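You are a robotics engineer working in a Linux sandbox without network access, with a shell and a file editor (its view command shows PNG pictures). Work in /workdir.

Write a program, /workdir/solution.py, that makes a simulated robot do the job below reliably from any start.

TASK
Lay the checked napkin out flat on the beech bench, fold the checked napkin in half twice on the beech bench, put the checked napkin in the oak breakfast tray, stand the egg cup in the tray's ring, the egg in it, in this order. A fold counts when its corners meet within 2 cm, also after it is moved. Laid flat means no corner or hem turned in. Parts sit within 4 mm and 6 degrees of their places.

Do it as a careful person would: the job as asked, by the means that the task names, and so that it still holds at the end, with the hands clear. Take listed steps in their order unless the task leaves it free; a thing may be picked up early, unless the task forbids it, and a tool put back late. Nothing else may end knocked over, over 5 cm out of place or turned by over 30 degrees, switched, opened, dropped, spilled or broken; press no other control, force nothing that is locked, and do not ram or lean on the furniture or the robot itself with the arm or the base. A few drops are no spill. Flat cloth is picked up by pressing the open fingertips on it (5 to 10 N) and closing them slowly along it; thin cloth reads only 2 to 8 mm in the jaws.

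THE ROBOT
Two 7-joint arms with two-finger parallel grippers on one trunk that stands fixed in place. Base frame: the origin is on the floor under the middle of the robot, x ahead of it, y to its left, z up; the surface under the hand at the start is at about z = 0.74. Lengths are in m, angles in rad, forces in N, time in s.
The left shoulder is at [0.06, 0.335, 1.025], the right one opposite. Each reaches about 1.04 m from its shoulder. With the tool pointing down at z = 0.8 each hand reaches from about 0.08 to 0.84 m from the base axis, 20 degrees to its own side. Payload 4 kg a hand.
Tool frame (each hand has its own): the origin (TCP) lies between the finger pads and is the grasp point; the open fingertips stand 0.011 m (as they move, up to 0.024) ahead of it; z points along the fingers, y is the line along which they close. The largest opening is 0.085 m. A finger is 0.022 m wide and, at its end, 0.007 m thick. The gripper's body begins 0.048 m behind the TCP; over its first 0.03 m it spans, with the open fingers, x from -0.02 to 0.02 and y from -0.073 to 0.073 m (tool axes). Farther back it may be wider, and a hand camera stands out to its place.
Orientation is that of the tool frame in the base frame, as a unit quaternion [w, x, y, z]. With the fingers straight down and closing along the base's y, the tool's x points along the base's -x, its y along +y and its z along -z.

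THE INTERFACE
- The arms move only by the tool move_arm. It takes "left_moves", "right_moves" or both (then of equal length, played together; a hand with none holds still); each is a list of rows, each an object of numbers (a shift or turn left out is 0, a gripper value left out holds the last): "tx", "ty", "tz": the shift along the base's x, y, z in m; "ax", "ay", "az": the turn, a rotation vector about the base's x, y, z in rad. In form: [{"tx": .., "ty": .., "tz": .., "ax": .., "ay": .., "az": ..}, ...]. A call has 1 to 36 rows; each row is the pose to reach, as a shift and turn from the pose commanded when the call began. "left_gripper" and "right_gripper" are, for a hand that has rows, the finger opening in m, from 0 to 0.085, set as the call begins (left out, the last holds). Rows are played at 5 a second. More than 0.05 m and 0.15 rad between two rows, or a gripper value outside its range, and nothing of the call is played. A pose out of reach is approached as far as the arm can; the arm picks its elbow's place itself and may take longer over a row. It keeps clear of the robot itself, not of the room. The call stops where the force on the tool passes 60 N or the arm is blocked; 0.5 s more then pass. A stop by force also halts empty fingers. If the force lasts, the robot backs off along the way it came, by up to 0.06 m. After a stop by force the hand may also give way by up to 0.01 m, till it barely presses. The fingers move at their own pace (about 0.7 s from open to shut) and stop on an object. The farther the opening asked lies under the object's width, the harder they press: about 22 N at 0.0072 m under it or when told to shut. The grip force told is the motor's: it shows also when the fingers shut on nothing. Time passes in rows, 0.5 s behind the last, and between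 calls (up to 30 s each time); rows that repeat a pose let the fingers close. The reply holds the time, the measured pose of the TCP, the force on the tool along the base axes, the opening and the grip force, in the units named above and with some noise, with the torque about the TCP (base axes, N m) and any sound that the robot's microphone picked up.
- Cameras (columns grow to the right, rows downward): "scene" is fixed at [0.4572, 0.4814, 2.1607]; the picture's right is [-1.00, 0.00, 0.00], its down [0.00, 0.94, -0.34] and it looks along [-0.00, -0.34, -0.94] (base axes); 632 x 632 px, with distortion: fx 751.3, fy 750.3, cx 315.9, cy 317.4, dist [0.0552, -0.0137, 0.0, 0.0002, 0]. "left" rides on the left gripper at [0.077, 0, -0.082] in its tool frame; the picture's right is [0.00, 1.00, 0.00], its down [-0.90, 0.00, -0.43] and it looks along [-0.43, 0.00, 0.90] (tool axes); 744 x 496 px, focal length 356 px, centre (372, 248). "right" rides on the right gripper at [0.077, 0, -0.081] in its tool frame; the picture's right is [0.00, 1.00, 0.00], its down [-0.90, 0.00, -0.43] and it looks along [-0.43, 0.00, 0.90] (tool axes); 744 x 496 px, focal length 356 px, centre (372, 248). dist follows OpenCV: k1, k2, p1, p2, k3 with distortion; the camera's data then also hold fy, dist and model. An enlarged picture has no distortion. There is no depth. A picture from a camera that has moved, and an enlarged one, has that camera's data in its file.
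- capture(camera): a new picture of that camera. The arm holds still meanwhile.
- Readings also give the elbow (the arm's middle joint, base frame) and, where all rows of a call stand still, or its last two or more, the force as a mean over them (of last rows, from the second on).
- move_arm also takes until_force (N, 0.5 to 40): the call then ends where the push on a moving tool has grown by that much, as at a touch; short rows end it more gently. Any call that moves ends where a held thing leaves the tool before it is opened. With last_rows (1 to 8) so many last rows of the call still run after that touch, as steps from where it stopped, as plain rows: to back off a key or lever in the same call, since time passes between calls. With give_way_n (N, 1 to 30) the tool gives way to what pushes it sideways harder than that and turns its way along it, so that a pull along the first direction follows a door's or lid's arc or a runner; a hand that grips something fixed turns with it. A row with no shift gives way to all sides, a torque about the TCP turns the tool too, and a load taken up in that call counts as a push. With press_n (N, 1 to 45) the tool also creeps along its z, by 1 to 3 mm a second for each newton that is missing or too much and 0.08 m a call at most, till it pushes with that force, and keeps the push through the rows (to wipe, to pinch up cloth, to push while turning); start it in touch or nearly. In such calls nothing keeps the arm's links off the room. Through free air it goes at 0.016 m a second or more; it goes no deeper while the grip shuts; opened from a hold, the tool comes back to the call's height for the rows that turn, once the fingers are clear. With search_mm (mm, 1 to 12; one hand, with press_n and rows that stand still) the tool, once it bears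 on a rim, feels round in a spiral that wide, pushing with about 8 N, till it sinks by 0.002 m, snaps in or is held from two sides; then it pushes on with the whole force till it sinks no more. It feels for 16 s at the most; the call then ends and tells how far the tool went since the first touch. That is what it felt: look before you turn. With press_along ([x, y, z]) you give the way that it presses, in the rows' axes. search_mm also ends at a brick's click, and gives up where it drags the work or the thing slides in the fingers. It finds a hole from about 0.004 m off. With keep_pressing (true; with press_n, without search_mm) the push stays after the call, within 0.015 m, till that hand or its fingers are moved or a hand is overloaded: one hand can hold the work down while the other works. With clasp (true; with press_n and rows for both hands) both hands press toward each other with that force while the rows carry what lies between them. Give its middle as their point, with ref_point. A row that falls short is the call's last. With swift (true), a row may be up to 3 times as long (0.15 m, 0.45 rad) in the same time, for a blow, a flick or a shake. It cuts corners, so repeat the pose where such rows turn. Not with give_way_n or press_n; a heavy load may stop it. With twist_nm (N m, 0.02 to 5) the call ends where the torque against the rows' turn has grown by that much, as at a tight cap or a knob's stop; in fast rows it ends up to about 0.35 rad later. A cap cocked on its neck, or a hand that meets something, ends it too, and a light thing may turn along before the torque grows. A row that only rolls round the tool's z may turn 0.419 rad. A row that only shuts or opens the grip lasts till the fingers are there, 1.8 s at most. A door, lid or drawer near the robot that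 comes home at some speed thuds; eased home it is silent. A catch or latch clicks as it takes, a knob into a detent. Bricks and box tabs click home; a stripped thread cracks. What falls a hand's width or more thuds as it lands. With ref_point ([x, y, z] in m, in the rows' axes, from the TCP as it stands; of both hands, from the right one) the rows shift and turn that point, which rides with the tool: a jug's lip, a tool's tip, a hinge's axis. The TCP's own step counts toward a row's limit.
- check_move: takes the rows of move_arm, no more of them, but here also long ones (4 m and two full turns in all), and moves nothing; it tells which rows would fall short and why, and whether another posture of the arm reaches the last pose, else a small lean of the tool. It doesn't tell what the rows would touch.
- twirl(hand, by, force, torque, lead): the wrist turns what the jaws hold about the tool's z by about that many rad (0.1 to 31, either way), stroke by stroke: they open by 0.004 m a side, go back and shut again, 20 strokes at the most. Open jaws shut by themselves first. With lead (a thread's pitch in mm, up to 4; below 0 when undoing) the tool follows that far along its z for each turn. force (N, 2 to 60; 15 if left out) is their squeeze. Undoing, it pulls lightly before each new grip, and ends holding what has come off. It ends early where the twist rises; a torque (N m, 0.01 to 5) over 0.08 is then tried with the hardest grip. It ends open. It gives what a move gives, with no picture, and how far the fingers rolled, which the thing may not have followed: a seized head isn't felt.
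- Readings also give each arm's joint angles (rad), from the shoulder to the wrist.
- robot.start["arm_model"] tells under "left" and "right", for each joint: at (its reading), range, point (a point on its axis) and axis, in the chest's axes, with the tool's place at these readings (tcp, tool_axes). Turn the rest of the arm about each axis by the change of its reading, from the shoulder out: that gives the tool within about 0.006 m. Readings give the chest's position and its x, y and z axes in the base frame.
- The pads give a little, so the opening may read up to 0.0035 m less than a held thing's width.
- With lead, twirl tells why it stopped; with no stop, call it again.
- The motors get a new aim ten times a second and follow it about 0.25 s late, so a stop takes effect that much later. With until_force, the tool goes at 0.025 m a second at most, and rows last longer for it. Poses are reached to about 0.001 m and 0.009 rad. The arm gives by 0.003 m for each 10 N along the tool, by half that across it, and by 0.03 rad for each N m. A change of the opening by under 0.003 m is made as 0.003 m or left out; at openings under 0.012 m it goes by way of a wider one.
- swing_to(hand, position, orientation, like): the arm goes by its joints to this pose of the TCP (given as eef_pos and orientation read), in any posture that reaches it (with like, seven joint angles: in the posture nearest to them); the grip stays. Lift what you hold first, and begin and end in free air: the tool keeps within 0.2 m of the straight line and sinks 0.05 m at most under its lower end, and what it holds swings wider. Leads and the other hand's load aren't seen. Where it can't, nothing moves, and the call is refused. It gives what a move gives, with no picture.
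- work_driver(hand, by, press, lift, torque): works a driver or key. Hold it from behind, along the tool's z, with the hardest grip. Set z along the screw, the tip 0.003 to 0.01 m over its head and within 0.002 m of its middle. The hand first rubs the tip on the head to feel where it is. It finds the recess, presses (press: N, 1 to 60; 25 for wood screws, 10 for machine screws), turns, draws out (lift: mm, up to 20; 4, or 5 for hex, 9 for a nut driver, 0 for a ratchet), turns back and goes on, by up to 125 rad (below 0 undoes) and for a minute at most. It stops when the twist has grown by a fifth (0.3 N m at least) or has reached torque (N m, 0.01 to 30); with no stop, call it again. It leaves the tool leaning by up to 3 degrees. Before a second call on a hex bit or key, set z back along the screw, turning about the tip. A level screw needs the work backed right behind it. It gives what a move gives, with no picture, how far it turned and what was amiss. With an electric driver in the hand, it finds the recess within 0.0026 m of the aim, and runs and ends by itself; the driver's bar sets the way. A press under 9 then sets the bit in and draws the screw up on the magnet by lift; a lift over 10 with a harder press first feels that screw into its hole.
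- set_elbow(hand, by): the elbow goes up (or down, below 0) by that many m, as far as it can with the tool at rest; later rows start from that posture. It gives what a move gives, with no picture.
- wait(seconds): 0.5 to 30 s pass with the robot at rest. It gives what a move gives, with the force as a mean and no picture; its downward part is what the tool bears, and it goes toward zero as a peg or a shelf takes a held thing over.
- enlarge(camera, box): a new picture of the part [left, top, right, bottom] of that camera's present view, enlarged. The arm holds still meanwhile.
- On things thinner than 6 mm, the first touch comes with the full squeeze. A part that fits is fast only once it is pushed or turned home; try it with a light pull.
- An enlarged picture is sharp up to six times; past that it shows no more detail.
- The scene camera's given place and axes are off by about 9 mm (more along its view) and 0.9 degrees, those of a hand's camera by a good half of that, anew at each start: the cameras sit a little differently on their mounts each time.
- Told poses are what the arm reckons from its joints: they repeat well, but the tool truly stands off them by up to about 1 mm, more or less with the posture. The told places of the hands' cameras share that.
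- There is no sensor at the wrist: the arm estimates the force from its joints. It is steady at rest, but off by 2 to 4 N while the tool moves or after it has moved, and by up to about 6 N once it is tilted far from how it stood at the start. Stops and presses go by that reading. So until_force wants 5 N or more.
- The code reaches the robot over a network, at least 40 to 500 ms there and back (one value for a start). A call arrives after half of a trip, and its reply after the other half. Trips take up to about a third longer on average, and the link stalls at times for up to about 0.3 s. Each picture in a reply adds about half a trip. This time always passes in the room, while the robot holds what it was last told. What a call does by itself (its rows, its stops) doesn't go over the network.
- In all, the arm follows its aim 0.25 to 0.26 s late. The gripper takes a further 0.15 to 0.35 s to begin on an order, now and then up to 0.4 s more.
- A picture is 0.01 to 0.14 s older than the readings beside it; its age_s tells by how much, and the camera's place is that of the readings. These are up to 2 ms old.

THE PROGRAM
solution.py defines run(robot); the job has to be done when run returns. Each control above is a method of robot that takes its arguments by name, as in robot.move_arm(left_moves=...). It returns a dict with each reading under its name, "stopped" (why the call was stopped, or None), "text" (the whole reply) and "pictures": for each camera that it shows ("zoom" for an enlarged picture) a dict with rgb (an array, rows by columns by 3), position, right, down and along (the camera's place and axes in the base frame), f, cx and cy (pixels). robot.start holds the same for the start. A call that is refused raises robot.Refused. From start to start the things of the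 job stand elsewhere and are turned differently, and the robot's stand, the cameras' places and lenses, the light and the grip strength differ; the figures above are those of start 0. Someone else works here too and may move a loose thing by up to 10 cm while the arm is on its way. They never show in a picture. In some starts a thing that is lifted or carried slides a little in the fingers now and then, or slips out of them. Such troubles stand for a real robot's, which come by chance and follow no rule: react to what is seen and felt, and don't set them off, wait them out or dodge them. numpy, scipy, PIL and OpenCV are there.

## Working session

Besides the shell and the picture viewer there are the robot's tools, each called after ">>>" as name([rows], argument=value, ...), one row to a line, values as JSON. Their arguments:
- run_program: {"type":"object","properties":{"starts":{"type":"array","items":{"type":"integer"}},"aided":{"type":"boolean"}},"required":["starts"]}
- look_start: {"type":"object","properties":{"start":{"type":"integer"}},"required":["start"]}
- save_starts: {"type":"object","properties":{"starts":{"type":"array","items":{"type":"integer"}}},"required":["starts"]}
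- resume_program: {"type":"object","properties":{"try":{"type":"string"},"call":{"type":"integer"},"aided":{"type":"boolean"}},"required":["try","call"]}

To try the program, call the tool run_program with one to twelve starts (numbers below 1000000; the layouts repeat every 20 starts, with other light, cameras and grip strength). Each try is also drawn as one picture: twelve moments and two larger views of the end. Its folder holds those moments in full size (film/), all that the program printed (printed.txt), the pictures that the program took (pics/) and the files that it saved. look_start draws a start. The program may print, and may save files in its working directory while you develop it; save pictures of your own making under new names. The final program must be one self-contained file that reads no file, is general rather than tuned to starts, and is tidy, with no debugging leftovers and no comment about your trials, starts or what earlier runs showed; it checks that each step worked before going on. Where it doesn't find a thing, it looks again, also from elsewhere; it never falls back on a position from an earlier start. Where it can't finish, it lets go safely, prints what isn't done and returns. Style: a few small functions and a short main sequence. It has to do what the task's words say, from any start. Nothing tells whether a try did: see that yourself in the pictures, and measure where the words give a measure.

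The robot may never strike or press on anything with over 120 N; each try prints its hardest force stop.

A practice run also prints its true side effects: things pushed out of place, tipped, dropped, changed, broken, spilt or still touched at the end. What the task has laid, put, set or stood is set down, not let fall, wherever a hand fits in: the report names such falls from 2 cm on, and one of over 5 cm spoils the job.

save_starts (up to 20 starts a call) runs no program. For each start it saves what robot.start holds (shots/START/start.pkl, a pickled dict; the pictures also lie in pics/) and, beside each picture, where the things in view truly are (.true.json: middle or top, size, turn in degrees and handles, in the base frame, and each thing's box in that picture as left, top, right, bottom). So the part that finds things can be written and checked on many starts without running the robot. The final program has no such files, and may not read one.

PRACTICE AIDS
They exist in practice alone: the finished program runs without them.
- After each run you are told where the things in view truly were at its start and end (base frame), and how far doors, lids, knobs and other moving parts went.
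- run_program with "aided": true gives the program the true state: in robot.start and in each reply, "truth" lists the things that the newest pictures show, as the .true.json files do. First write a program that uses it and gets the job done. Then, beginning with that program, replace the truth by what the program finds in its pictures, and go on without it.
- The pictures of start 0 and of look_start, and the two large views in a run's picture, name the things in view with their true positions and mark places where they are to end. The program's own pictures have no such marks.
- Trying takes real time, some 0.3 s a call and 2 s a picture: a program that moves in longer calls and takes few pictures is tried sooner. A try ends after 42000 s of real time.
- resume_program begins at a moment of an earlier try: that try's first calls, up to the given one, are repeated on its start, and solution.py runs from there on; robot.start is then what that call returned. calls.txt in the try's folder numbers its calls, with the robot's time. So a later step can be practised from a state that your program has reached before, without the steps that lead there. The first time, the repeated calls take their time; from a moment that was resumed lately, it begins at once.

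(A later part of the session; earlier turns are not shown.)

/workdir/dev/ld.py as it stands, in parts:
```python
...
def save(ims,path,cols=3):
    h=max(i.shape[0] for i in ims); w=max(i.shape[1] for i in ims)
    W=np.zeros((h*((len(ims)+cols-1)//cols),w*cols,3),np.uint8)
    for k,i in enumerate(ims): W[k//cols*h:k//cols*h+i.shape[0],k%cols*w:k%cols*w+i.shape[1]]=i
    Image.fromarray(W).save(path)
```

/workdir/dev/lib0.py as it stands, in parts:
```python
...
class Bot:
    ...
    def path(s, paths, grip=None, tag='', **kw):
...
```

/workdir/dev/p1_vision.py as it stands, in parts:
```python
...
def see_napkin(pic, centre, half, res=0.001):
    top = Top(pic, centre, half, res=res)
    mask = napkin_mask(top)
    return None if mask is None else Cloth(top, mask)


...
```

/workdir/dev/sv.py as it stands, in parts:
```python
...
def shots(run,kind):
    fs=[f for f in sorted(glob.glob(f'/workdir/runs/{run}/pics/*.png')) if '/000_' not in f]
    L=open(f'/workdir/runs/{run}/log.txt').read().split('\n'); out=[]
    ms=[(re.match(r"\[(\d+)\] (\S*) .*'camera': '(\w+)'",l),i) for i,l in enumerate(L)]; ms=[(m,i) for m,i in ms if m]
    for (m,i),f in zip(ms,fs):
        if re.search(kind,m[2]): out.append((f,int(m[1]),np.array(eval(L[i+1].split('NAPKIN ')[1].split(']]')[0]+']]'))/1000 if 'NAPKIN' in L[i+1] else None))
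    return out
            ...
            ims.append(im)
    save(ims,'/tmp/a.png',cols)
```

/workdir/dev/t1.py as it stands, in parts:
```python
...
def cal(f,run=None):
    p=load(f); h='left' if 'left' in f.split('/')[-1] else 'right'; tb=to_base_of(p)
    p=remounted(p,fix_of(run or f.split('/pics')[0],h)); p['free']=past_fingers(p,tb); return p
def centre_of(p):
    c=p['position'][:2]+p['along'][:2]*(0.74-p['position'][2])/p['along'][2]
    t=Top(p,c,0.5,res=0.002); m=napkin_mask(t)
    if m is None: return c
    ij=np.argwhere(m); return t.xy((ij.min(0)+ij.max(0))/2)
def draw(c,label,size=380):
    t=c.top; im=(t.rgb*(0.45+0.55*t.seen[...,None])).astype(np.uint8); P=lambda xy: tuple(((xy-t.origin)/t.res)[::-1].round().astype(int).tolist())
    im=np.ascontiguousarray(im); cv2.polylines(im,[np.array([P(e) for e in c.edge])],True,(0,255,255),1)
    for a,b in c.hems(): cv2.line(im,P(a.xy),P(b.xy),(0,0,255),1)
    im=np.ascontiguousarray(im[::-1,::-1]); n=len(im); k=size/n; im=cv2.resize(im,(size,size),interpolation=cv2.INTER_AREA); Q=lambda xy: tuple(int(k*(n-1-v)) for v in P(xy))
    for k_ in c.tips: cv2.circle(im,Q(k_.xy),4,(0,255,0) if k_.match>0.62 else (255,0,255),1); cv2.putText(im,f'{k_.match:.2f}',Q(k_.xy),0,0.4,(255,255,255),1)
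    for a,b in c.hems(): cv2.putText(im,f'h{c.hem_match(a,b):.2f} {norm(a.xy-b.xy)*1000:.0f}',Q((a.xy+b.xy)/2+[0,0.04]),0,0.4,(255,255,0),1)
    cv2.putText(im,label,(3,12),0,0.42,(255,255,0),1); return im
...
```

View /workdir/start0/pics/000_scene.png

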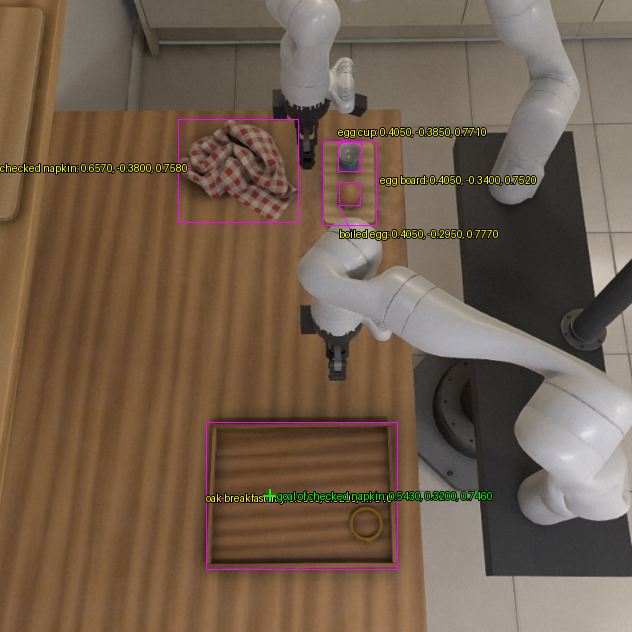

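```bash
cd /workdir; python3 dev/sv.py 4 0.28 'survey|fold' 027_start14 027_start7 ; SZ=450 N=3,9 python3 dev/sv.py 4 0.24 'fold_.*survey|survey' 027_start14 027_start7; cat runs/027_start7/printed.txt | tail -22; sed -n '/^\[53\]/,$p' runs/027_start14/log.txt | cut -c1-330
```

```text
[48] t=106.9 > open_out [[397, -44, 750], [628, 230, 741], [474, 21, 741], [680, -261, 750]] sides [357, 358, 260, 349] max 494 0.58 0.771
spreading: a pinch took no cloth
[57] t=128.0 > set_down [[393, -33, 748], [631, 238, 741], [474, 22, 741], [679, -258, 749]] sides [364, 361, 267, 347] max 498 0.58 0.771
[61] t=137.1 survey [[393, -33, 748], [631, 238, 741], [474, 22, 741], [679, -258, 749]] sides [364, 361, 267, 347] max 498 0.58 0.771
   seen whole=True area=0.571 tips=[([392, -30], 0.71), ([679, -264], 0.0), ([697, 177], 0.18), ([632, 243], 0.76)]
[61] t=137.1 > hang_flat [[393, -33, 748], [631, 238, 741], [474, 22, 741], [679, -258, 749]] sides [364, 361, 267, 347] max 498 0.58 0.771
[76] t=170.8 survey [[298, -99, 755], [296, 252, 747], [661, 252, 741], [652, -118, 744]] sides [355, 351, 365, 370] max 513 0.96 0.755
   seen whole=True area=0.936 tips=[([291, 264], 0.1), ([290, -98], 0.3), ([648, -122], 0.81), ([658, 250], 0.95)] sides=[362, 359, 372, 368] hems=[-0.47, 0.67, 0.91, 0.95]
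[76] t=170.8 > smooth [[298, -99, 755], [296, 252, 747], [661, 252, 741], [652, -118, 744]] sides [355, 351, 365, 370] max 513 0.96 0.755
[83] t=185.1 survey [[266, -116, 747], [274, 255, 741], [646, 247, 741], [638, -123, 744]] sides [372, 371, 372, 370] max 526 0.99 0.747
   seen whole=True area=0.954 tips=[([270, 259], 0.89), ([262, -117], 0.77), ([635, -126], 0.8), ([643, 244], 0.95)] sides=[375, 373, 371, 374] hems=[0.66, 0.83, 0.93, 0.96]
[83] t=185.1 > fold_once [[266, -116, 747], [274, 255, 741], [646, 247, 741], [638, -123, 744]] sides [372, 371, 372, 370] max 526 0.99 0.747
[98] t=216.8 survey [[372, -110, 748], [366, 262, 744], [367, 258, 742], [384, -117, 741]] sides [16, 372, 5, 375] max 379 0.51 0.756
   seen whole=True area=0.490 tips=[([358, 269], 0.86), ([368, -114], 0.51), ([552, -104], 0.59), ([548, 268], 0.46)] sides=[383, 184, 372, 190] hems=[0.78, 0.45, 0.19, 0.97]
[98] t=216.8 > fold_again [[372, -110, 748], [366, 262, 744], [367, 258, 742], [384, -117, 741]] sides [16, 372, 5, 375] max 379 0.51 0.756
[115] t=257.2 survey [[349, 88, 750], [349, 105, 742], [352, 99, 742], [384, 58, 742]] sides [47, 19, 7, 52] max 59 0.27 0.762
   seen whole=True area=0.266 tips=[([345, 278], 0.08), ([344, 92], 0.59), ([547, 89], 0.59), ([532, 267], 0.39)] sides=[186, 203, 179, 188] hems=[0.69, -0.54, -0.57, -0.16]
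[124] t=276.0 pinched [[348, 105, 747], [349, 123, 742], [352, 116, 741], [384, 73, 744]] sides [48, 19, 8, 54] max 61 0.24 0.788
[126] t=278.9 mid [[375, 318, 819], [430, 331, 795], [413, 338, 808], [402, 290, 787]] sides [50, 61, 23, 54] max 61 0.1 0.979
[128] t=281.8 laid [[330, 364, 754], [414, 395, 747], [397, 395, 748], [365, 323, 747]] sides [54, 90, 17, 79] max 90 0.21 0.79
[134] t=290.6 survey [[330, 359, 755], [414, 395, 746], [396, 395, 753], [367, 321, 747]] sides [54, 92, 19, 80] max 92 0.23 0.782
   seen whole=True area=0.231 tips=[([324, 359], 0.06), ([369, 319], 0.17), ([510, 321], 0.01), ([534, 508], 0.06), ([434, 531], 0.51)]
[53] survey>look_at>look t=115.2 real=738 {'camera': 'left'}  
      NAPKIN [[285, -164, 748], [287, 203, 741], [655, 209, 741], [656, -165, 747]] 0.99 0.749
[54] close_look>travel>go t=119.5 real=747 {'left_moves': 16, 'right_moves': 16, 'left_gripper': 0.085, 'right_gripper': 0.085}  l [0.4697, 0.1973, 0.8782] F[0.2, -1.9, 0.2] o0.0847 g0.1 q7 -2.04 | r [0.4669, -0.1464, 0.8782] F[1.5, -2.3, 0.1] o0.0851 g0.0 q7 -2.325
      NAPKIN [[285, -164, 748], [287, 203, 741], [655, 209, 741], [656, -165, 747]] 0.99 0.749
[55] pinch_middles>close_look>look t=119.5 real=748 {'camera': 'left'}  
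      NAPKIN [[285, -164, 748], [287, 203, 741], [655, 209, 741], [656, -165, 747]] 0.99 0.749
[56] pinch_middles>close_look>look t=119.5 real=750 {'camera': 'right'}  
      NAPKIN [[285, -164, 748], [287, 203, 741], [655, 209, 741], [656, -165, 747]] 0.99 0.749
[57] pinch_middles>pinch>go t=121.4 real=753 {'left_moves': 3, 'right_moves': 3, 'left_gripper': 0.05, 'right_gripper': 0.05}  l [0.4689, 0.1916, 0.7681] F[-0.6, -1.9, 1.3] o0.05 g0.1 q7 -2.14 | r [0.475, -0.15, 0.7679] F[2.4, -1.6, 0.7] o0.0504 g0.1 q7 -2.4
      NAPKIN [[285, -164, 748], [287, 203, 741], [655, 209, 741], [656, -165, 747]] 0.99 0.749
[58] pinch_middles>pinch>still t=122.9 real=762 {'left_moves': 4, 'right_moves': 4, 'press_n': 9}  l [0.4685, 0.1918, 0.7621] F[0.2, 0.5, 6.0] o0.0504 g0.4 q7 -2.142 | r [0.475, -0.1495, 0.7621] F[1.0, -1.4, 9.9] o0.0508 g1.2 q7 -2.403
      NAPKIN [[285, -164, 748], [287, 203, 741], [655, 209, 741], [656, -165, 747]] 0.99 0.749
[59] pinch_middles>pinch>still t=124.6 real=774 {'left_moves': 1, 'right_moves': 1, 'press_n': 9, 'left_gripper': 0.03333333333333333, 'right_gripper': 0.03333333333333333}  l [0.4693, 0.1912, 0.7642] F[-1.0, 1.0, 9.0] o0.0339 g1.4 q7 -2.14 | r [0.4751, -0.1494, 0.7646] F[1.9, -1.7, 9.0] o0.0325 g2.0 q7 -2.402
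      NAPKIN [[294, -167, 748], [294, 202, 741], [650, 211, 741], [649, -166, 741]] 0.96 0.754
[60] pinch_middles>pinch>still t=126.2 real=785 {'left_moves': 1, 'right_moves': 1, 'press_n': 9, 'left_gripper': 0.016666666666666666, 'right_gripper': 0.016666666666666666}  l [0.4695, 0.191, 0.7655] F[-1.7, -0.7, 9.6] o0.0161 g1.8 q7 -2.136 | r [0.475, -0.1493, 0.7656] F[1.0, -0.9, 8.5] o0.0164 g1.4 q7 -2.4
      NAPKIN [[303, -167, 748], [303, 202, 741], [641, 210, 741], [641, -166, 741]] 0.92 0.756
[61] pinch_middles>pinch>still t=131.8 real=838 {'left_moves': 1, 'right_moves': 1, 'press_n': 9, 'left_gripper': 0.0, 'right_gripper': 0.0}  l [0.4705, 0.1907, 0.7652] F[1.0, 0.6, 9.5] o0.0021 g28.2 q7 -2.131 | r [0.4749, -0.1493, 0.7654] F[0.8, -0.9, 8.5] o0.0024 g4.8 q7 -2.398
      NAPKIN [[308, -168, 748], [305, 201, 741], [639, 211, 741], [640, -166, 742]] 0.91 0.756
[62] pinch>lift>go t=133.1 real=851 {'left_moves': 3, 'right_moves': 3, 'left_gripper': 0.0, 'right_gripper': 0.0}  l [0.4691, 0.1912, 0.7906] F[0.2, -0.7, -0.6] o0.0021 g27.3 q7 -2.11 | r [0.4743, -0.1503, 0.7911] F[1.6, -0.6, -1.1] o0.0024 g4.3 q7 -2.368
      NAPKIN [[307, -167, 748], [304, 200, 741], [633, 211, 741], [639, -164, 742]] 0.9 0.782
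[63] fold_once>drape>go t=136.1 real=878 {'left_moves': 12, 'right_moves': 12}  l [0.2656, 0.2024, 0.9697] F[1.4, -1.4, 0.1] o0.0021 g28.2 q7 -2.063 | r [0.266, -0.1396, 0.9701] F[1.8, -2.2, -0.5] o0.0024 g4.7 q7 -2.384
      NAPKIN [[259, -155, 773], [262, 210, 778], [265, 220, 774], [270, -155, 775]] 0.08 0.961
[64] fold_once>drape>go t=139.7 real=915 {'left_moves': 15, 'right_moves': 15}  l [0.5453, 0.202, 0.7677] F[0.0, -1.0, 1.1] o0.0021 g27.3 q7 -1.855 | r [0.545, -0.1396, 0.7673] F[0.6, -1.5, 0.5] o0.0024 g4.0 q7 -2.084
      NAPKIN [[364, -156, 749], [367, 213, 741], [369, 220, 741], [365, -157, 741]] 0.5 0.759
[65] drape>release>still t=141.2 real=927 {'left_moves': 1, 'right_moves': 1, 'left_gripper': 0.04, 'right_gripper': 0.04}  l [0.5455, 0.2016, 0.769] F[1.9, -1.9, 2.9] o0.0399 g0.0 q7 -1.855 | r [0.5456, -0.1394, 0.7689] F[0.8, -1.1, 2.0] o0.0409 g0.1 q7 -2.079
      NAPKIN [[364, -156, 749], [367, 213, 741], [369, 220, 741], [365, -157, 741]] 0.51 0.75
[66] release>lift>go t=142.4 real=931 {'left_moves': 3, 'right_moves': 3}  l [0.5452, 0.2019, 0.8182] F[1.2, -1.8, 0.0] o0.0399 g0.0 q7 -1.854 | r [0.5458, -0.1398, 0.8184] F[0.1, -1.7, -0.1] o0.0403 g0.0 q7 -2.087
      NAPKIN [[364, -156, 749], [367, 213, 741], [369, 220, 741], [365, -157, 741]] 0.51 0.75
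[67] look_at>travel>go t=146.8 real=941 {'left_moves': 19, 'right_moves': 19, 'left_gripper': 0.085, 'right_gripper': 0.085}  l [0.3701, 0.0304, 1.0436] F[-0.5, 0.5, 0.3] o0.0851 g0.1 q7 -1.18 | r [0.4199, -0.4802, 1.0439] F[2.6, -1.2, 0.3] o0.0851 g0.1 q7 0.003
      NAPKIN [[364, -156, 749], [367, 213, 741], [369, 220, 741], [365, -157, 741]] 0.51 0.75
[68] survey>look_at>look t=146.8 real=942 {'camera': 'left'}  
      NAPKIN [[364, -156, 749], [367, 213, 741], [369, 220, 741], [365, -157, 741]] 0.51 0.75
[69] close_look>travel>go t=153.1 real=954 {'left_moves': 26, 'right_moves': 26, 'left_gripper': 0.085, 'right_gripper': 0.085}  l [0.5348, 0.0356, 0.8774] F[-0.8, -0.2, 1.3] o0.0851 g0.0 q7 -0.862 | r [0.3715, 0.0369, 0.8772] F[2.4, -1.1, 0.4] o0.0851 g0.1 q7 1.396
      NAPKIN [[364, -156, 749], [367, 213, 741], [369, 220, 741], [365, -157, 741]] 0.51 0.75
[70] pinch_middles>close_look>look t=153.1 real=956 {'camera': 'left'}  
      NAPKIN [[364, -156, 749], [367, 213, 741], [369, 220, 741], [365, -157, 741]] 0.51 0.75
[71] pinch_middles>close_look>look t=153.1 real=957 {'camera': 'right'}  
      NAPKIN [[364, -156, 749], [367, 213, 741], [369, 220, 741], [365, -157, 741]] 0.51 0.75
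[72] pinch_middles>pinch>go t=154.8 real=961 {'left_moves': 3, 'right_moves': 3, 'left_gripper': 0.055, 'right_gripper': 0.055}  l [0.5351, 0.0336, 0.7682] F[0.3, -0.6, 0.3] o0.0553 g0.1 q7 -0.892 | r [0.3756, 0.0332, 0.7689] F[1.1, -1.6, 1.4] o0.0553 g0.1 q7 1.297
      NAPKIN [[364, -156, 749], [367, 213, 741], [369, 220, 741], [365, -157, 741]] 0.51 0.75
[73] pinch_middles>pinch>still t=156.3 real=972 {'left_moves': 4, 'right_moves': 4, 'press_n': 9}  l [0.5344, 0.0331, 0.7614] F[-0.9, 1.3, 8.7] o0.056 g1.5 q7 -0.899 | r [0.3761, 0.0326, 0.7622] F[2.2, -1.1, 6.0] o0.0556 g0.5 q7 1.292
      NAPKIN [[364, -156, 749], [367, 213, 741], [369, 220, 741], [365, -157, 741]] 0.51 0.75
[74] pinch_middles>pinch>still t=158.1 real=986 {'left_moves': 1, 'right_moves': 1, 'press_n': 9, 'left_gripper': 0.03666666666666667, 'right_gripper': 0.03666666666666667}  l [0.5354, 0.0321, 0.7642] F[-0.4, 0.8, 9.9] o0.0364 g1.6 q7 -0.897 | r [0.3765, 0.0335, 0.765] F[2.3, -1.8, 10.2] o0.0371 g2.7 q7 1.295
      NAPKIN [[362, -145, 749], [367, 204, 741], [369, 212, 741], [363, -146, 741]] 0.49 0.756
[75] pinch_middles>pinch>still t=159.7 real=1004 {'left_moves': 1, 'right_moves': 1, 'press_n': 9, 'left_gripper': 0.018333333333333333, 'right_gripper': 0.018333333333333333}  l [0.5352, 0.032, 0.7656] F[-0.1, 0.2, 10.0] o0.0178 g1.7 q7 -0.897 | r [0.3771, 0.0332, 0.7666] F[2.4, -1.6, 7.9] o0.0189 g1.7 q7 1.295
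      NAPKIN [[363, -136, 749], [367, 195, 741], [368, 202, 741], [364, -137, 741]] 0.45 0.761
[76] pinch_middles>pinch>still t=165.4 real=1095 {'left_moves': 1, 'right_moves': 1, 'press_n': 9, 'left_gripper': 0.0, 'right_gripper': 0.0}  l [0.5347, 0.0314, 0.7657] F[-0.8, -2.4, 8.8] o0.0028 g20.8 q7 -0.895 | r [0.3778, 0.0332, 0.7668] F[3.8, -1.7, 8.4] o0.0046 g7.4 q7 1.295
      NAPKIN [[357, -120, 748], [368, 189, 741], [370, 198, 741], [367, -132, 741]] 0.44 0.765
[77] pinch>lift>go t=167.1 real=1123 {'left_moves': 3, 'right_moves': 3, 'left_gripper': 0.0, 'right_gripper': 0.0}  l [0.5346, 0.0341, 0.7904] F[-0.4, -1.4, -0.9] o0.0028 g20.9 q7 -0.887 | r [0.3762, 0.0317, 0.7925] F[2.2, -0.8, -1.6] o0.0021 g27.7 q7 1.326
      NAPKIN [[355, -120, 748], [362, 187, 741], [365, 201, 741], [366, -132, 741]] 0.45 0.786
[78] fold_again>drape>go t=169.9 real=1159 {'left_moves': 11, 'right_moves': 11}  l [0.5191, -0.0795, 0.9698] F[1.6, -0.7, -1.0] o0.0028 g20.6 q7 -0.888 | r [0.3614, -0.0784, 0.9696] F[0.9, -0.1, -0.6] o0.0021 g27.3 q7 1.531
      NAPKIN [[336, -99, 789], [357, -67, 785], [412, -52, 741], [437, -86, 741]] 0.09 0.963
[79] fold_again>drape>go t=173.6 real=1207 {'left_moves': 14, 'right_moves': 14}  l [0.5208, 0.2005, 0.768] F[0.7, -1.3, -0.4] o0.0028 g21.5 q7 -0.36 | r [0.3613, 0.2001, 0.7676] F[2.5, -2.6, 2.0] o0.0021 g28.0 q7 1.686
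      NAPKIN [[330, 39, 744], [362, 47, 743], [404, 32, 742], [431, 9, 744]] 0.27 0.78
[80] drape>release>still t=175.0 real=1221 {'left_moves': 1, 'right_moves': 1, 'left_gripper': 0.04, 'right_gripper': 0.04}  l [0.5209, 0.2004, 0.7688] F[1.0, -1.6, 2.2] o0.0399 g0.0 q7 -0.36 | r [0.3616, 0.2001, 0.7694] F[3.2, -2.1, 2.3] o0.0403 g0.0 q7 1.7
      NAPKIN [[329, 39, 744], [362, 46, 744], [404, 31, 742], [431, 9, 743]] 0.28 0.775
[81] release>lift>go t=176.2 real=1229 {'left_moves': 3, 'right_moves': 3}  l [0.5206, 0.2002, 0.8182] F[1.6, -1.7, -1.0] o0.0395 g0.1 q7 -0.377 | r [0.3613, 0.1998, 0.8177] F[3.5, -2.5, 0.2] o0.0399 g0.0 q7 1.698
      NAPKIN [[329, 39, 744], [362, 46, 744], [404, 31, 742], [431, 9, 743]] 0.28 0.775
[82] look_at>travel>go t=182.7 real=1243 {'left_moves': 29, 'right_moves': 29, 'left_gripper': 0.085, 'right_gripper': 0.085}  l [0.3704, 0.0959, 0.9835] F[-0.4, 0.4, -0.7] o0.0851 g0.1 q7 -1.126 | r [0.4202, -0.4801, 1.0444] F[1.5, -0.4, -0.1] o0.0851 g0.1 q7 0.199
      NAPKIN [[329, 39, 744], [362, 46, 744], [404, 31, 742], [431, 9, 743]] 0.28 0.775
[83] survey>look_at>look t=182.7 real=1244 {'camera': 'left'}  
      NAPKIN [[329, 39, 744], [362, 46, 744], [404, 31, 742], [431, 9, 743]] 0.28 0.775
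```

```bash
cd /workdir; python3 - <<'E'
import sys; sys.path.insert(0,'dev')
from sv import *
ims=[]
for run,ns in (('027_start14',(53,68,83)),('027_start7',(83,98,115))):
    for f,n,K in shots(run,'survey'):
        if n in ns:
            p=cal(f); half=0.23; c=see_napkin(p,centre_of(p),half); SZ=460
            im=draw(c,f"{run} [{n}]",SZ)
            for j,k in enumerate(K): cv2.putText(im,str(j),tuple(int(SZ*(1-v/(2*half)))+d for v,d in zip((k[:2]-c.top.origin)[::-1],(-3,4))),0,0.5,(0,255,0),2)
            ims.append(im)
save(ims,'/tmp/a.png',3)
E
sed -n '/^\[98\]/,/^\[115\]/p' runs/027_start7/log.txt | cut -c1-60,150-330 | grep -A1 -E 'still|lift|drape'; tail -n 45 dev/e9.py
```

```text
[103] pinch_middles>pinch_unloaded>still t=227.0 real=1375 { 8.7] o0.0826 g3.3 q7 -1.059 | r [0.3818, 0.0812, 0.7523] F[-2.7, -2.2, 8.6] o0.0858 g4.0 q7 1.489
      NAPKIN [[371, -109, 748], [367, 262, 745], [367, 258, 
[104] pinch_middles>pinch_unloaded>still t=229.9 real=1396 {0.055}  l [0.5343, 0.0789, 0.7612] F[2.6, -1.1, 7.8] o0.055 g0.6 q7 -1.056 | r [0.383, 0.0821, 0.7614] F[-0.5, -1.0, 14.6] o0.0563 g4.2 q7 1.503
      NAPKIN [[373, -92, 748], [373, 250, 745], [373, 247, 7
[105] pinch_middles>pinch_unloaded>still t=231.7 real=1414 {.03}  l [0.5338, 0.0802, 0.7651] F[1.4, -0.7, 9.8] o0.0301 g2.7 q7 -1.047 | r [0.3823, 0.0818, 0.7653] F[0.4, -1.6, 10.8] o0.0301 g2.8 q7 1.503
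      NAPKIN [[369, -78, 748], [368, 235, 744], [367, 232, 7
[106] pinch_middles>pinch_unloaded>still t=233.6 real=1431 {0.015}  l [0.5338, 0.0799, 0.7657] F[-0.1, 0.4, 8.1] o0.0122 g2.2 q7 -1.047 | r [0.3815, 0.0815, 0.7663] F[-0.3, -0.7, 9.2] o0.0134 g0.0 q7 1.497
      NAPKIN [[368, -68, 748], [369, 227, 745], [367, 224, 7
[107] pinch_unloaded>lift>go t=234.3 real=1438 {'left_moves'42 | r [0.3806, 0.0799, 0.7669] F[0.5, 0.0, 0.2] o0.0141 g0.1 q7 1.501
      NAPKIN [[370, -69, 748], [369, 227, 745], [367, 224, 7
[108] pinch_middles>pinch_unloaded>still t=239.9 real=1498 { 0.0803, 0.7662] F[2.9, -0.3, 0.3] o0.0035 g5.9 q7 -1.042 | r [0.3807, 0.08, 0.7673] F[0.7, 0.1, 0.2] o0.0029 g21.8 q7 1.501
      NAPKIN [[370, -71, 748], [369, 227, 745], [368, 224, 7
[109] pinch_unloaded>lift>go t=241.1 real=1511 {'left_moves'954] F[0.1, -3.2, -1.2] o0.0035 g4.9 q7 -1.019 | r [0.3808, 0.0794, 0.7973] F[0.5, -1.3, -1.2] o0.0029 g22.1 q7 1.538
      NAPKIN [[369, -69, 747], [369, 223, 745], [368, 221, 7
[110] fold_again>drape>go t=243.9 real=1544 {'left_moves': 107 | r [0.3646, -0.03, 0.9696] F[0.5, -0.6, 0.3] o0.0029 g21.6 q7 1.778
      NAPKIN [[354, -42, 791], [357, -20, 801], [365, -20, 7
[111] fold_again>drape>go t=247.6 real=1592 {'left_moves': 1534 | r [0.3636, 0.2482, 0.7735] F[-0.2, -2.0, 4.8] o0.0029 g21.6 q7 1.744
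      NAPKIN [[349, 87, 747], [350, 104, 742], [353, 97, 742
[112] drape>release>still t=249.8 real=1615 {'left_moves': 186] F[1.0, -1.4, 3.4] o0.0413 g0.1 q7 -0.534 | r [0.3635, 0.2488, 0.7741] F[-0.3, -1.4, -0.9] o0.0397 g0.1 q7 1.745
      NAPKIN [[349, 88, 750], [349, 105, 742], [352, 99, 742
[113] release>lift>go t=251.2 real=1625 {'left_moves': 3, 'r [0.3629, 0.2461, 0.8191] F[-0.5, 1.0, 1.7] o0.0397 g0.1 q7 1.747
      NAPKIN [[349, 88, 750], [349, 105, 742], [352, 99, 742
    for k in (1, 2, 3):
        b.play({h: [b.cmd[h], b.cmd[h]] + [b.cmd[h] + [*(u * op / 6 * f), 0, 0, 0, 0] for f in (0.5, 1, 1)] for h in hands}, grip=op * k / 3, press_n=press, tag='spread')
    up(b, hands, 0.035, step=0.02)

def zig(b, hands, u, base, leans, targets, op, inset, zs):
    def at(d, z, f): return {h: P(base[h] - d * u, 0.765 + z, b.cmd[h][3], b.cmd[h][4:] + f * np.array(leans[h])) for h in hands}
    b.go(**via(at(0.02, 0.15, 0.3), at(-0.04, 0.37, 1)), step=0.04, hold=3, grip=0.0, tag='hang')
    show(b, 'hang') if b.cap('scene') else 0
    w = [at(0.0, 0.33, -0.1), at(0.17, 0.17, -0.7), at(0.20, 0.16, -0.8)]
    b.go(**via(*w), step=0.025, tag='lower')
    for h in hands: b.cap(h)
    show(b, 'lower')
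    T = targets(corners(b))
    def to(d, z): return {h: P(T[h] - (d + inset + op / 2) * u, 0.765 + z, b.cmd[h][3], b.cmd[h][4:] - 0.2 * np.array(leans[h])) for h in hands}
    b.go(**via(to(0.09, 0.115), to(0.0, 0.02), to(0, zs)), step=0.02, tag='upper')
    rel(b, hands, 'down')
    spread(b, hands, u, op)
    rel(b, hands, 'spread')
    up(b, hands, 0.05)

def run(robot):
    b = Bot(robot)
    K = corners(b, 'right'); show(b, 'flat')
    S, n = hem_spots(K[0], K[3], np.array([1.0, 0]), side=0.018, inset=0.026)
    grab(b, S, 0.04, 'f1')
    span = np.linalg.norm(b.pos('left') - b.pos('right')); yc = 0.02
    def t1(K):
        e = nrm((K[1] - K[2])[:2]); m = (K[1] + K[2])[:2] / 2
        return {'left': K[1, :2] - 0.018 * e, 'right': K[2, :2] + 0.022 * e}
    zig(b, HANDS, np.array([-1.0, 0]), {'left': np.array([0.33, yc + span / 2]), 'right': np.array([0.33, yc - span / 2])}, {'left': (0, 0), 'right': (0, 0)}, t1, 0.04, 0.026, 0.004)
    b.go(left=P((0.45, 0.45), 1.05, 0.0), right=P((0.48, 0.03), 1.02, 0), grip=0.085)
    b.cap('right'); show(b, 'fold1')
    K = corners(b); r = K[2:].mean(0); l = K[:2].mean(0)
    u = nrm((l - r)[:2]); v = -perp(u); a = ang(v)
    S = {'right': P(l[:2] + 0.022 * v - 0.032 * u, 0, np.pi + a, 0.1 * v), 'left': P(l[:2] + 0.16 * v - 0.032 * u, 0, a, -0.1 * v)}
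    b.go(right=P(S['right'], 0.9, S['right'][3], S['right'][4:]))
    b.go(left=P(S['left'], 0.9, S['left'][3], S['left'][4:]))
    grab(b, S, 0.044, 'f2')
    base = {h: b.cmd[h][:2] + 0.0 * u for h in HANDS}
    def t2(K):
        c = K[2:, :2].mean(0); return {'right': c + 0.022 * v, 'left': c + 0.16 * v}
    zig(b, HANDS, u, base, {'left': (0.15, 0), 'right': 0.55 * u + 0.1 * v}, t2, 0.044, 0.032, 0.008)
    b.go(right=P((0.4, -0.3), 1.05, 2.0), grip=0.085)
    b.go(left=P((0.46, 0.1), 0.95, 0.0), grip=0.085)
    b.cap('left'); show(b, 'fold2')
```

View /tmp/a.png

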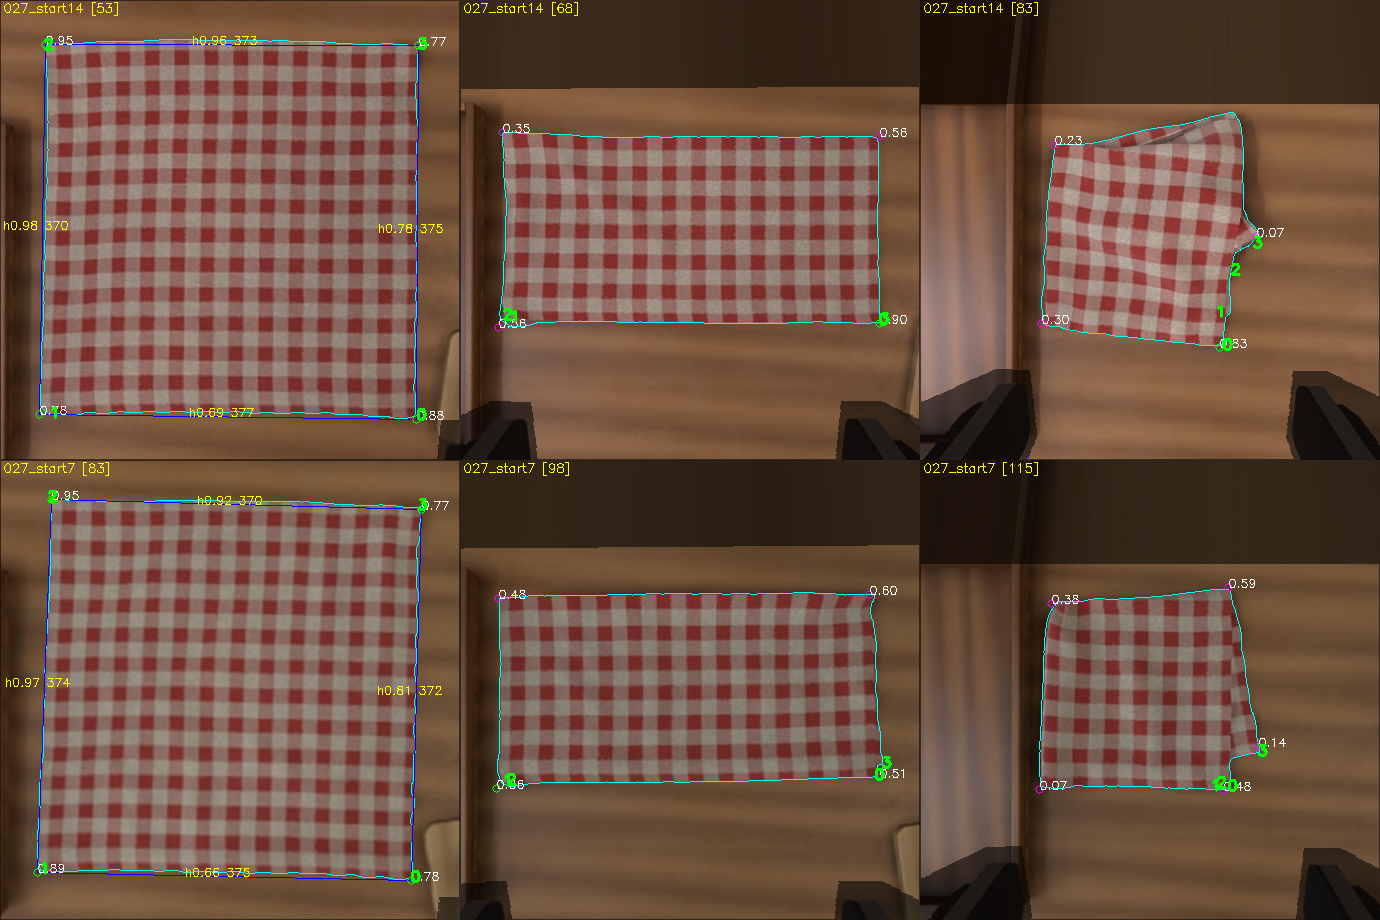

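```bash
cd /workdir; sed -n '/^\[102\]/,/^\[114\]/p' runs/027_start7/log.txt | grep NAPKIN; for r in 016 017 018 019 020 021 022 023 024 025 026; do echo == $r; head -c 1200 runs/${r}_start14/printed.txt | cut -c1-200 | head -9; done; tail -n 42 dev/e10.py; tail -n 30 dev/e11.py
```

```text
      NAPKIN [[372, -110, 748], [366, 262, 744], [367, 258, 742], [384, -117, 741]] 0.51 0.756
      NAPKIN [[371, -109, 748], [367, 262, 745], [367, 258, 742], [383, -116, 741]] 0.51 0.755
      NAPKIN [[373, -92, 748], [373, 250, 745], [373, 247, 742], [384, -100, 741]] 0.46 0.762
      NAPKIN [[369, -78, 748], [368, 235, 744], [367, 232, 742], [379, -87, 741]] 0.44 0.772
      NAPKIN [[368, -68, 748], [369, 227, 745], [367, 224, 742], [380, -79, 741]] 0.41 0.772
      NAPKIN [[370, -69, 748], [369, 227, 745], [367, 224, 742], [381, -80, 741]] 0.41 0.773
      NAPKIN [[370, -71, 748], [369, 227, 745], [368, 224, 742], [381, -81, 741]] 0.41 0.773
      NAPKIN [[369, -69, 747], [369, 223, 745], [368, 221, 742], [381, -81, 741]] 0.4 0.803
      NAPKIN [[354, -42, 791], [357, -20, 801], [365, -20, 791], [392, -51, 758]] 0.06 0.975
      NAPKIN [[349, 87, 747], [350, 104, 742], [353, 97, 742], [385, 57, 743]] 0.25 0.781
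      NAPKIN [[349, 88, 750], [349, 105, 742], [352, 99, 742], [384, 58, 742]] 0.27 0.769
      NAPKIN [[349, 88, 750], [349, 105, 742], [352, 99, 742], [384, 58, 742]] 0.27 0.762
== 016
flat [[338, 213, 742], [694, 214, 744], [678, -161, 741], [315, -133, 745]] 0.96 0.754
stretched [[307, 224, 741], [679, 222, 744], [669, -149, 741], [295, -147, 741]] 1.0 0.748
pinch 0.05 {'left': (0.0021, 20.8), 'right': (0.0024, 5.0)}
{'left': 0.0021, 'right': 0.0024} f1 [[325, 224, 741], [655, 224, 744], [645, -150, 741], [311, -144, 741]] 0.88 0.781
  hang mean [249, 28, 772] [[-10, 184, 3], [10, 188, 1], [4, -186, -1], [-5, -186, -1]] [0.0021, 0.0024]
45 mean [311, 29, 741] [[-1, 182, 0], [6, 190, 0], [0, -181, 0], [-4, -191, 0]] [0.0021, 0.0024]
steep mean [361, 29, 741] [[-2, 182, 0], [6, 189, 0], [1, -181, 0], [-4, -191, 0]] [0.0021, 0.0024]
  hang mean [232, 28, 777] [[3, 184, 6], [1, 189, -2], [5, -186, -4], [-10, -188, 0]] [0.0021, 0.0024]
shal+p mean [346, 27, 741] [[3, 184, 1], [0, 189, 0], [1, -185, 0], [-2, -188, 0]] [0.0021, 0.0024]
== 017
slot 0 20:39:30 /workdir/runs/017_start14 2
(0.055, 9, 3, 0.024, 0.022, (0.2, 0.1))
over [0, 0, 0, 0] [(0.0553, -0.1, -0.02, 0.7681), (0.0553, 1.3, 0.3, 0.7678)]
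press [0, 0, 0, 0] [(0.056, 9.3, 0.25, 0.7617), (0.0556, 7.1, 0.33, 0.7631)]
shut [-5, -5, 11, 13] [(0.0374, 9.7, -0.01, 0.7646), (0.0381, 11.1, 0.14, 0.7659)]
shut [-15, -13, 21, 24] [(0.0189, 8.8, 0.16, 0.7659), (0.0178, 9.4, 0.02, 0.7673)]
shut [-34, -14, 27, 30] [(0.0038, 8.0, -0.03, 0.7658), (0.0028, 10.5, 0.02, 0.7675)]
up [-35, -11, 38, 42] [(0.0038, -0.3, -0.04, 0.7906), (0.0028, -1.5, 0.28, 0.7925)]
20:43:30
== 018
slot 1 20:44:57 /workdir/runs/018_start14 2
(0.055, 20, 3, 0.024, 0.022, (0.2, 0.1))
over [0, 0, 0, 0] [(0.0553, 0.3, 0.29, 0.7678), (0.0553, 0.6, 0.36, 0.7676)]
press [0, 0, 0, 1] [(0.0567, 17.5, 0.27, 0.7614), (0.0577, 20.0, -0.01, 0.7624)]
shut [-5, -6, 10, 12] [(0.0381, 21.8, 0.09, 0.7644), (0.0388, 20.6, 0.04, 0.7657)]
shut [-14, -12, 20, 21] [(0.0189, 20.1, 0.55, 0.7657), (0.0203, 20.7, -0.02, 0.7672)]
shut [-32, -14, 28, 31] [(0.0024, 19.6, 0.33, 0.7658), (0.0032, 22.1, -0.03, 0.7671)]
up [-35, -10, 32, 36] [(0.0024, -0.5, -0.08, 0.7836), (0.0028, -1.0, 0.28, 0.7857)]
20:46:44
== 019
slot 2 20:47:46 /workdir/runs/019_start14 2
(0.055, 9, 3, 0.012, 0.006, (0.0, 0.0))
over [0, 0, 0, 0] [(0.0553, 0.3, 0.22, 0.7676), (0.0553, 0.9, 0.35, 0.7682)]
press [0, 0, 0, 0] [(0.0556, 6.5, 0.16, 0.761), (0.056, 9.0, 0.34, 0.7617)]
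shut [-7, -7, 10, 12] [(0.0374, 11.1, -0.17, 0.7636), (0.0374, 9.5, 0.23, 0.7647)]
shut [-14, -14, 18, 20] [(0.0192, 8.8, 0.27, 0.7653), (0.0196, 9.0, 0.13, 0.766)]
shut [-35, -19, 17, 18] [(0.0028, 9.1, 0.04, 0.765), (0.0038, 8.0, 0.15, 0.766)]
up [-38, -22, 19, 21] [(0.0024, -0.6, -0.01, 0.791), (0.0038, -1.9, 0.28, 0.7913)]
20:49:59
== 020
([55, 46, 37, 28, 22, 18, 14, 10, 6, 0], 8, 0.013, 0.013, (0.05, 0.05))
46 [-3, -3, 5, 6] [(0.0465, 0.7629), (0.0469, 0.7637)]
37 [-7, -7, 9, 11] [(0.0371, 0.7643), (0.0371, 0.765)]
28 [-9, -9, 14, 15] [(0.028, 0.765), (0.0283, 0.7658)]
22 [-13, -12, 17, 19] [(0.022, 0.7654), (0.022, 0.7662)]
18 [-16, -14, 17, 19] [(0.0189, 0.7655), (0.0189, 0.7665)]
14 [-17, -16, 19, 21] [(0.014, 0.7657), (0.0147, 0.7665)]
10 [-18, -17, 20, 22] [(0.0109, 0.7657), (0.0119, 0.7668)]
6 [-21, -19, 21, 25] [(0.0059, 0.7655), (0.0091, 0.7672)]
== 021
([55, 37, 18, 0], 8, 0.013, 0.013, (0.05, 0.05), 0)
37 [-8, -8, 10, 11] [(0.0371, 0.7642), (0.0374, 0.765)]
18 [-16, -12, 19, 20] [(0.0178, 0.7657), (0.0171, 0.7666)]
0 [-29, -15, 23, 36] [(0.0024, 0.7667), (0.0032, 0.7696)]
up [-50, -36, 39, 52] [(0.0024, 0.8172), (0.0032, 0.8182)]
== 022
([36, 24, 12, 0], 8, 0.013, 0.013, (0.05, 0.05))
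24 [-5, -5, 4, 8] [(0.0245, 0.7652), (0.0241, 0.7661)]
12 [-9, -8, 7, 14] [(0.0123, 0.7655), (0.0119, 0.7664)]
0 [-14, -10, 7, 16] [(0.0038, 0.7654), (0.0028, 0.7663)]
up [-31, -25, 20, 31] [(0.0038, 0.8097), (0.0021, 0.8127)]
== 023
([80, 60, 40, 20, 0], 8, 0.013, 0.013, (0.05, 0.05))
60 [-9, -9, 10, 12] [(0.0609, 0.7599), (0.0605, 0.7609)]
40 [-19, -19, 19, 21] [(0.0395, 0.7639), (0.0409, 0.7644)]
20 [-28, -25, 30, 32] [(0.0196, 0.7653), (0.0199, 0.7663)]
0 [-46, -28, 33, 35] [(0.0028, 0.7653), (0.0035, 0.7666)]
up [-59, -40, 47, 49] [(0.0024, 0.8104), (0.0028, 0.8122)]
== 024
([80, 55, 30, 15, 6], 8, 0.013, 0.013, (0.05, 0.05), None, -0.002)
55 [-13, -11, 14, 16] [(0.056, 0.7611), (0.0549, 0.7623)]
30 [-25, -19, 24, 26] [(0.0287, 0.7651), (0.0308, 0.7655)]
15 [-35, -19, 27, 30] [(0.015, 0.7655), (0.0136, 0.7667)]
6 [-37, -19, 27, 30] [(0.0053, 0.7654), (0.0063, 0.7666)]
up [-40, -19, 41, 44] [(0.0046, 0.8096), (0.0053, 0.8119)]
hang [-107, -82, 93, 97] [(0.0046, 0.9089), (0.0053, 0.9106)]
[[-35, 76, 0], [-13, 108, 0], [24, -92, 0], [23, -92, 0]] [0.43675 0.028   0.741  ] [0.9, 0.1]
== 025
([80, 55, 30, 15, 3.5], 8, 0.013, 0.013, (0.05, 0.05), None, -0.002)
55 [-9, -9, 9, 11] [(0.0549, 0.7613), (0.0563, 0.7618)]
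30 [-21, -21, 21, 23] [(0.029, 0.7648), (0.0311, 0.7656)]
15 [-27, -22, 29, 31] [(0.015, 0.7654), (0.0143, 0.7665)]
3.5 [-34, -21, 31, 35] [(0.0035, 0.7654), (0.0038, 0.7664)]
up [-50, -37, 46, 50] [(0.0032, 0.8089), (0.0035, 0.8119)]
hang [-184, -184, 171, 167] [(0.0032, 0.959), (0.0035, 0.9613)]
[[-4, 7, 9], [20, 14, -23], [-7, -6, 6], [-10, -14, 7]] [0.36375 0.02025 0.77475] [3.0, 1.5]
== 026
([84, 55, 30, 15, 0], 8, 0.013, 0.013, (0.05, 0.05), 0, -0.001)
55 [-11, -11, 14, 16] [(0.0567, 0.7609), (0.0563, 0.7618)]
30 [-23, -21, 24, 26] [(0.029, 0.7651), (0.0311, 0.7657)]
15 [-35, -27, 32, 34] [(0.0143, 0.7654), (0.0157, 0.7664)]
0 [-34, -27, 31, 34] [(0.0024, 0.7658), (0.0035, 0.7677)]
up [-49, -42, 51, 53] [(0.0024, 0.8154), (0.0035, 0.8177)]
hang [-165, -182, 182, 175] [(0.0024, 0.9652), (0.0035, 0.9677)]
[[-3, 16, 9], [12, 6, -7], [-3, -5, -2], [-7, -16, -1]] [0.35975 0.03025 0.78775] [27.8, 2.9]
def variants(b, x0, y, span, heads, roll, names):
    def at(x, z, p): return pair((x0 + x - 0.024 * 0, y), z, span, 0, heads, {h: (-p, roll[h]) for h in HANDS})
    for i, name in enumerate(names):
        p, step, way = VAR[name]
        b.go(**via(at(0.12, 0.95, p), at(way[0][0], 0.97, p)), step=0.04, hold=4, grip=0.0, tag='over')
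        if i in (0, 2): rel(b, '  hang')
        b.go(**via(*[at(x, z, p) for x, z in way]), step=step, tag='lay')
        rel(b, name)
    b.go(**via(at(0.285, 0.77, 0.4)), step=0.025, tag='lay')
    b.still(HANDS, 1, grip=0.04)
    up(b, HANDS, 0.05, step=0.025)

def run(robot):
    b = Bot(robot)
    K = corners(b, 'right'); show(b, 'flat'); xn = 0.19
    e = nrm((K[1] - K[2])[:2]); n = perp(e)
    S = {'left': P(K[0, :2] - 0.012 * e - 0.012 * n, 0.768, np.pi / 2), 'right': P(K[3, :2] + 0.012 * e - 0.012 * n, 0.768, -np.pi / 2)}
    b.go(**{h: [p + [0, 0, 0.06, 0, 0, 0], p] for h, p in S.items()}, grip=0.0)
    b.still(HANDS, 3, press_n=4)
    b.go(left=P(K[1, :2] + 0.37 * n - 0.008 * e, b.cmd['left'][2], np.pi / 2), right=P(K[2, :2] + 0.37 * n + 0.008 * e, b.cmd['right'][2], -np.pi / 2), step=0.01, kw={'press_n': 4})
    up(b, HANDS, 0.08)
    b.cap('scene'); show(b, 'stretched'); K = corners(b)
    e = nrm((K[1] - K[2])[:2]); n = perp(e)
    S = {'left': P(K[1, :2] + 0.19 * n - 0.016 * e, 0, ang(e)), 'right': P(K[2, :2] + 0.19 * n + 0.016 * e, 0, ang(-e))}
    grab(b, S, 0.05, 'f1')
    span = np.linalg.norm(b.pos('left') - b.pos('right'))
    up(b, HANDS, 0.15)
    variants(b, 0.25, 0.03, span, {'left': np.pi / 2, 'right': -np.pi / 2}, {'left': 0, 'right': 0}, ['45', 'steep', 'shal+p', 'shal-p', 'backf', 'fast', 'shallow'])
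    b.go(left=P((0.45, 0.45), 1.05, 0.0), right=P((0.5, 0.03), 1.02, 0), grip=0.085)
    b.cap('right'); show(b, 'fold1')
    K = corners(b); l, r = K[:2, :2].mean(0), K[2:, :2].mean(0); u = nrm(l - r); v = -perp(u); a = ang(v); m = (l + r) / 2
    S = {'right': P(m + 0.024 * v, 0, a, 0.2 * v), 'left': P(m + 0.168 * v, 0, a, -0.1 * v)}
    b.go(right=P(S['right'], 0.9, S['right'][3], S['right'][4:]))
    b.go(left=P(S['left'], 0.9, S['left'][3], S['left'][4:]))
    grab(b, S, 0.055, 'f2')
    span = np.linalg.norm(b.pos('left') - b.pos('right')); c = (b.pos('left') + b.pos('right'))[:2] / 2
    heads = {'left': np.pi / 2, 'right': np.pi / 2}; roll = {'left': -0.1, 'right': 0.2}; leans = {h: (0, roll[h]) for h in HANDS}
    b.go(**via(*[pair(c, 0.96, span, t, heads, leans) for t in np.linspace(a - np.pi / 2, 0, 5)]), step=0.035)
    variants(b, 0.27, 0.05, span, heads, roll, ['45', 'steep', 'shal+p', 'shal-p', 'backf', 'fast', 'shallow'])
    b.go(right=P((0.4, -0.2), 1.0, 1.0), grip=0.085)
    b.go(left=P((0.47, 0.07), 0.95, 0.0), grip=0.085)
    pic = b.cap('left'); show(b, 'fold2')
import os
def slot():
    for k in range(50):
        try: os.mkdir(f'/workdir/dev/lock/{k}'); return k
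        except FileExistsError: pass

def trial(b, ops, press, near, far, roll, unload=None, dy=0.0):
    K = corners(b); l, r = K[:2, :2].mean(0), K[2:, :2].mean(0); u = nrm(l - r); v = -perp(u); a = ang(v); m = (l + r) / 2 + dy * u
    S = {'right': P(m + near * v, 0, a + np.pi, roll[0] * v), 'left': P(m + (0.19 - far) * v, 0, a, -roll[1] * v)}
    b.go(right=P(S['right'], 0.9, S['right'][3], S['right'][4:]))
    b.go(left=P(S['left'], 0.9, S['left'][3], S['left'][4:]))
    b.go(**{h: [P(p, 0.83, p[3], p[4:]), P(p, 0.768, p[3], p[4:])] for h, p in S.items()}, grip=ops[0] / 1000)
    def tell(tag):
        b.note(b.r.enlarge(camera='right', box=[262, 200, 482, 380])); D = corners(b) - K
        print(tag, (D[:, 1] * 1000).round().astype(int).tolist(), [(b.last[h + '_opening'], b.last[h + '_eef_pos'][2]) for h in HANDS])
    b.still(S, 4, press_n=press, tag='press')
    kw = dict(press_n=press)
    for op in ops[1:]:
        if op == unload: up(b, HANDS, 0.006); kw = {}
        b.still(S, 1, grip=op / 1000, tag='shut', **kw); tell(op)
    up(b, HANDS, 0.05, step=0.025); tell('up')
    up(b, HANDS, 0.15, step=0.035, hold=5); tell('hang'); K = corners(b); print(((K - K.mean(0)) * 1000).round().astype(int).tolist(), K.mean(0), [b.last[h + '_grip_force'] for h in HANDS])

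def run(robot):
    b = Bot(robot); k = slot()
    b.cap('right')
    V = [([80, 55, 30, 15, 6], 8, 0.013, 0.013, (0.05, 0.05), None, -0.002),
         ([80, 55, 30, 15, 3.5], 8, 0.013, 0.013, (0.05, 0.05), None, -0.002),
         ([84, 55, 30, 15, 0], 8, 0.013, 0.013, (0.05, 0.05), 0, -0.001)][k]
    print(V); trial(b, *V)
```

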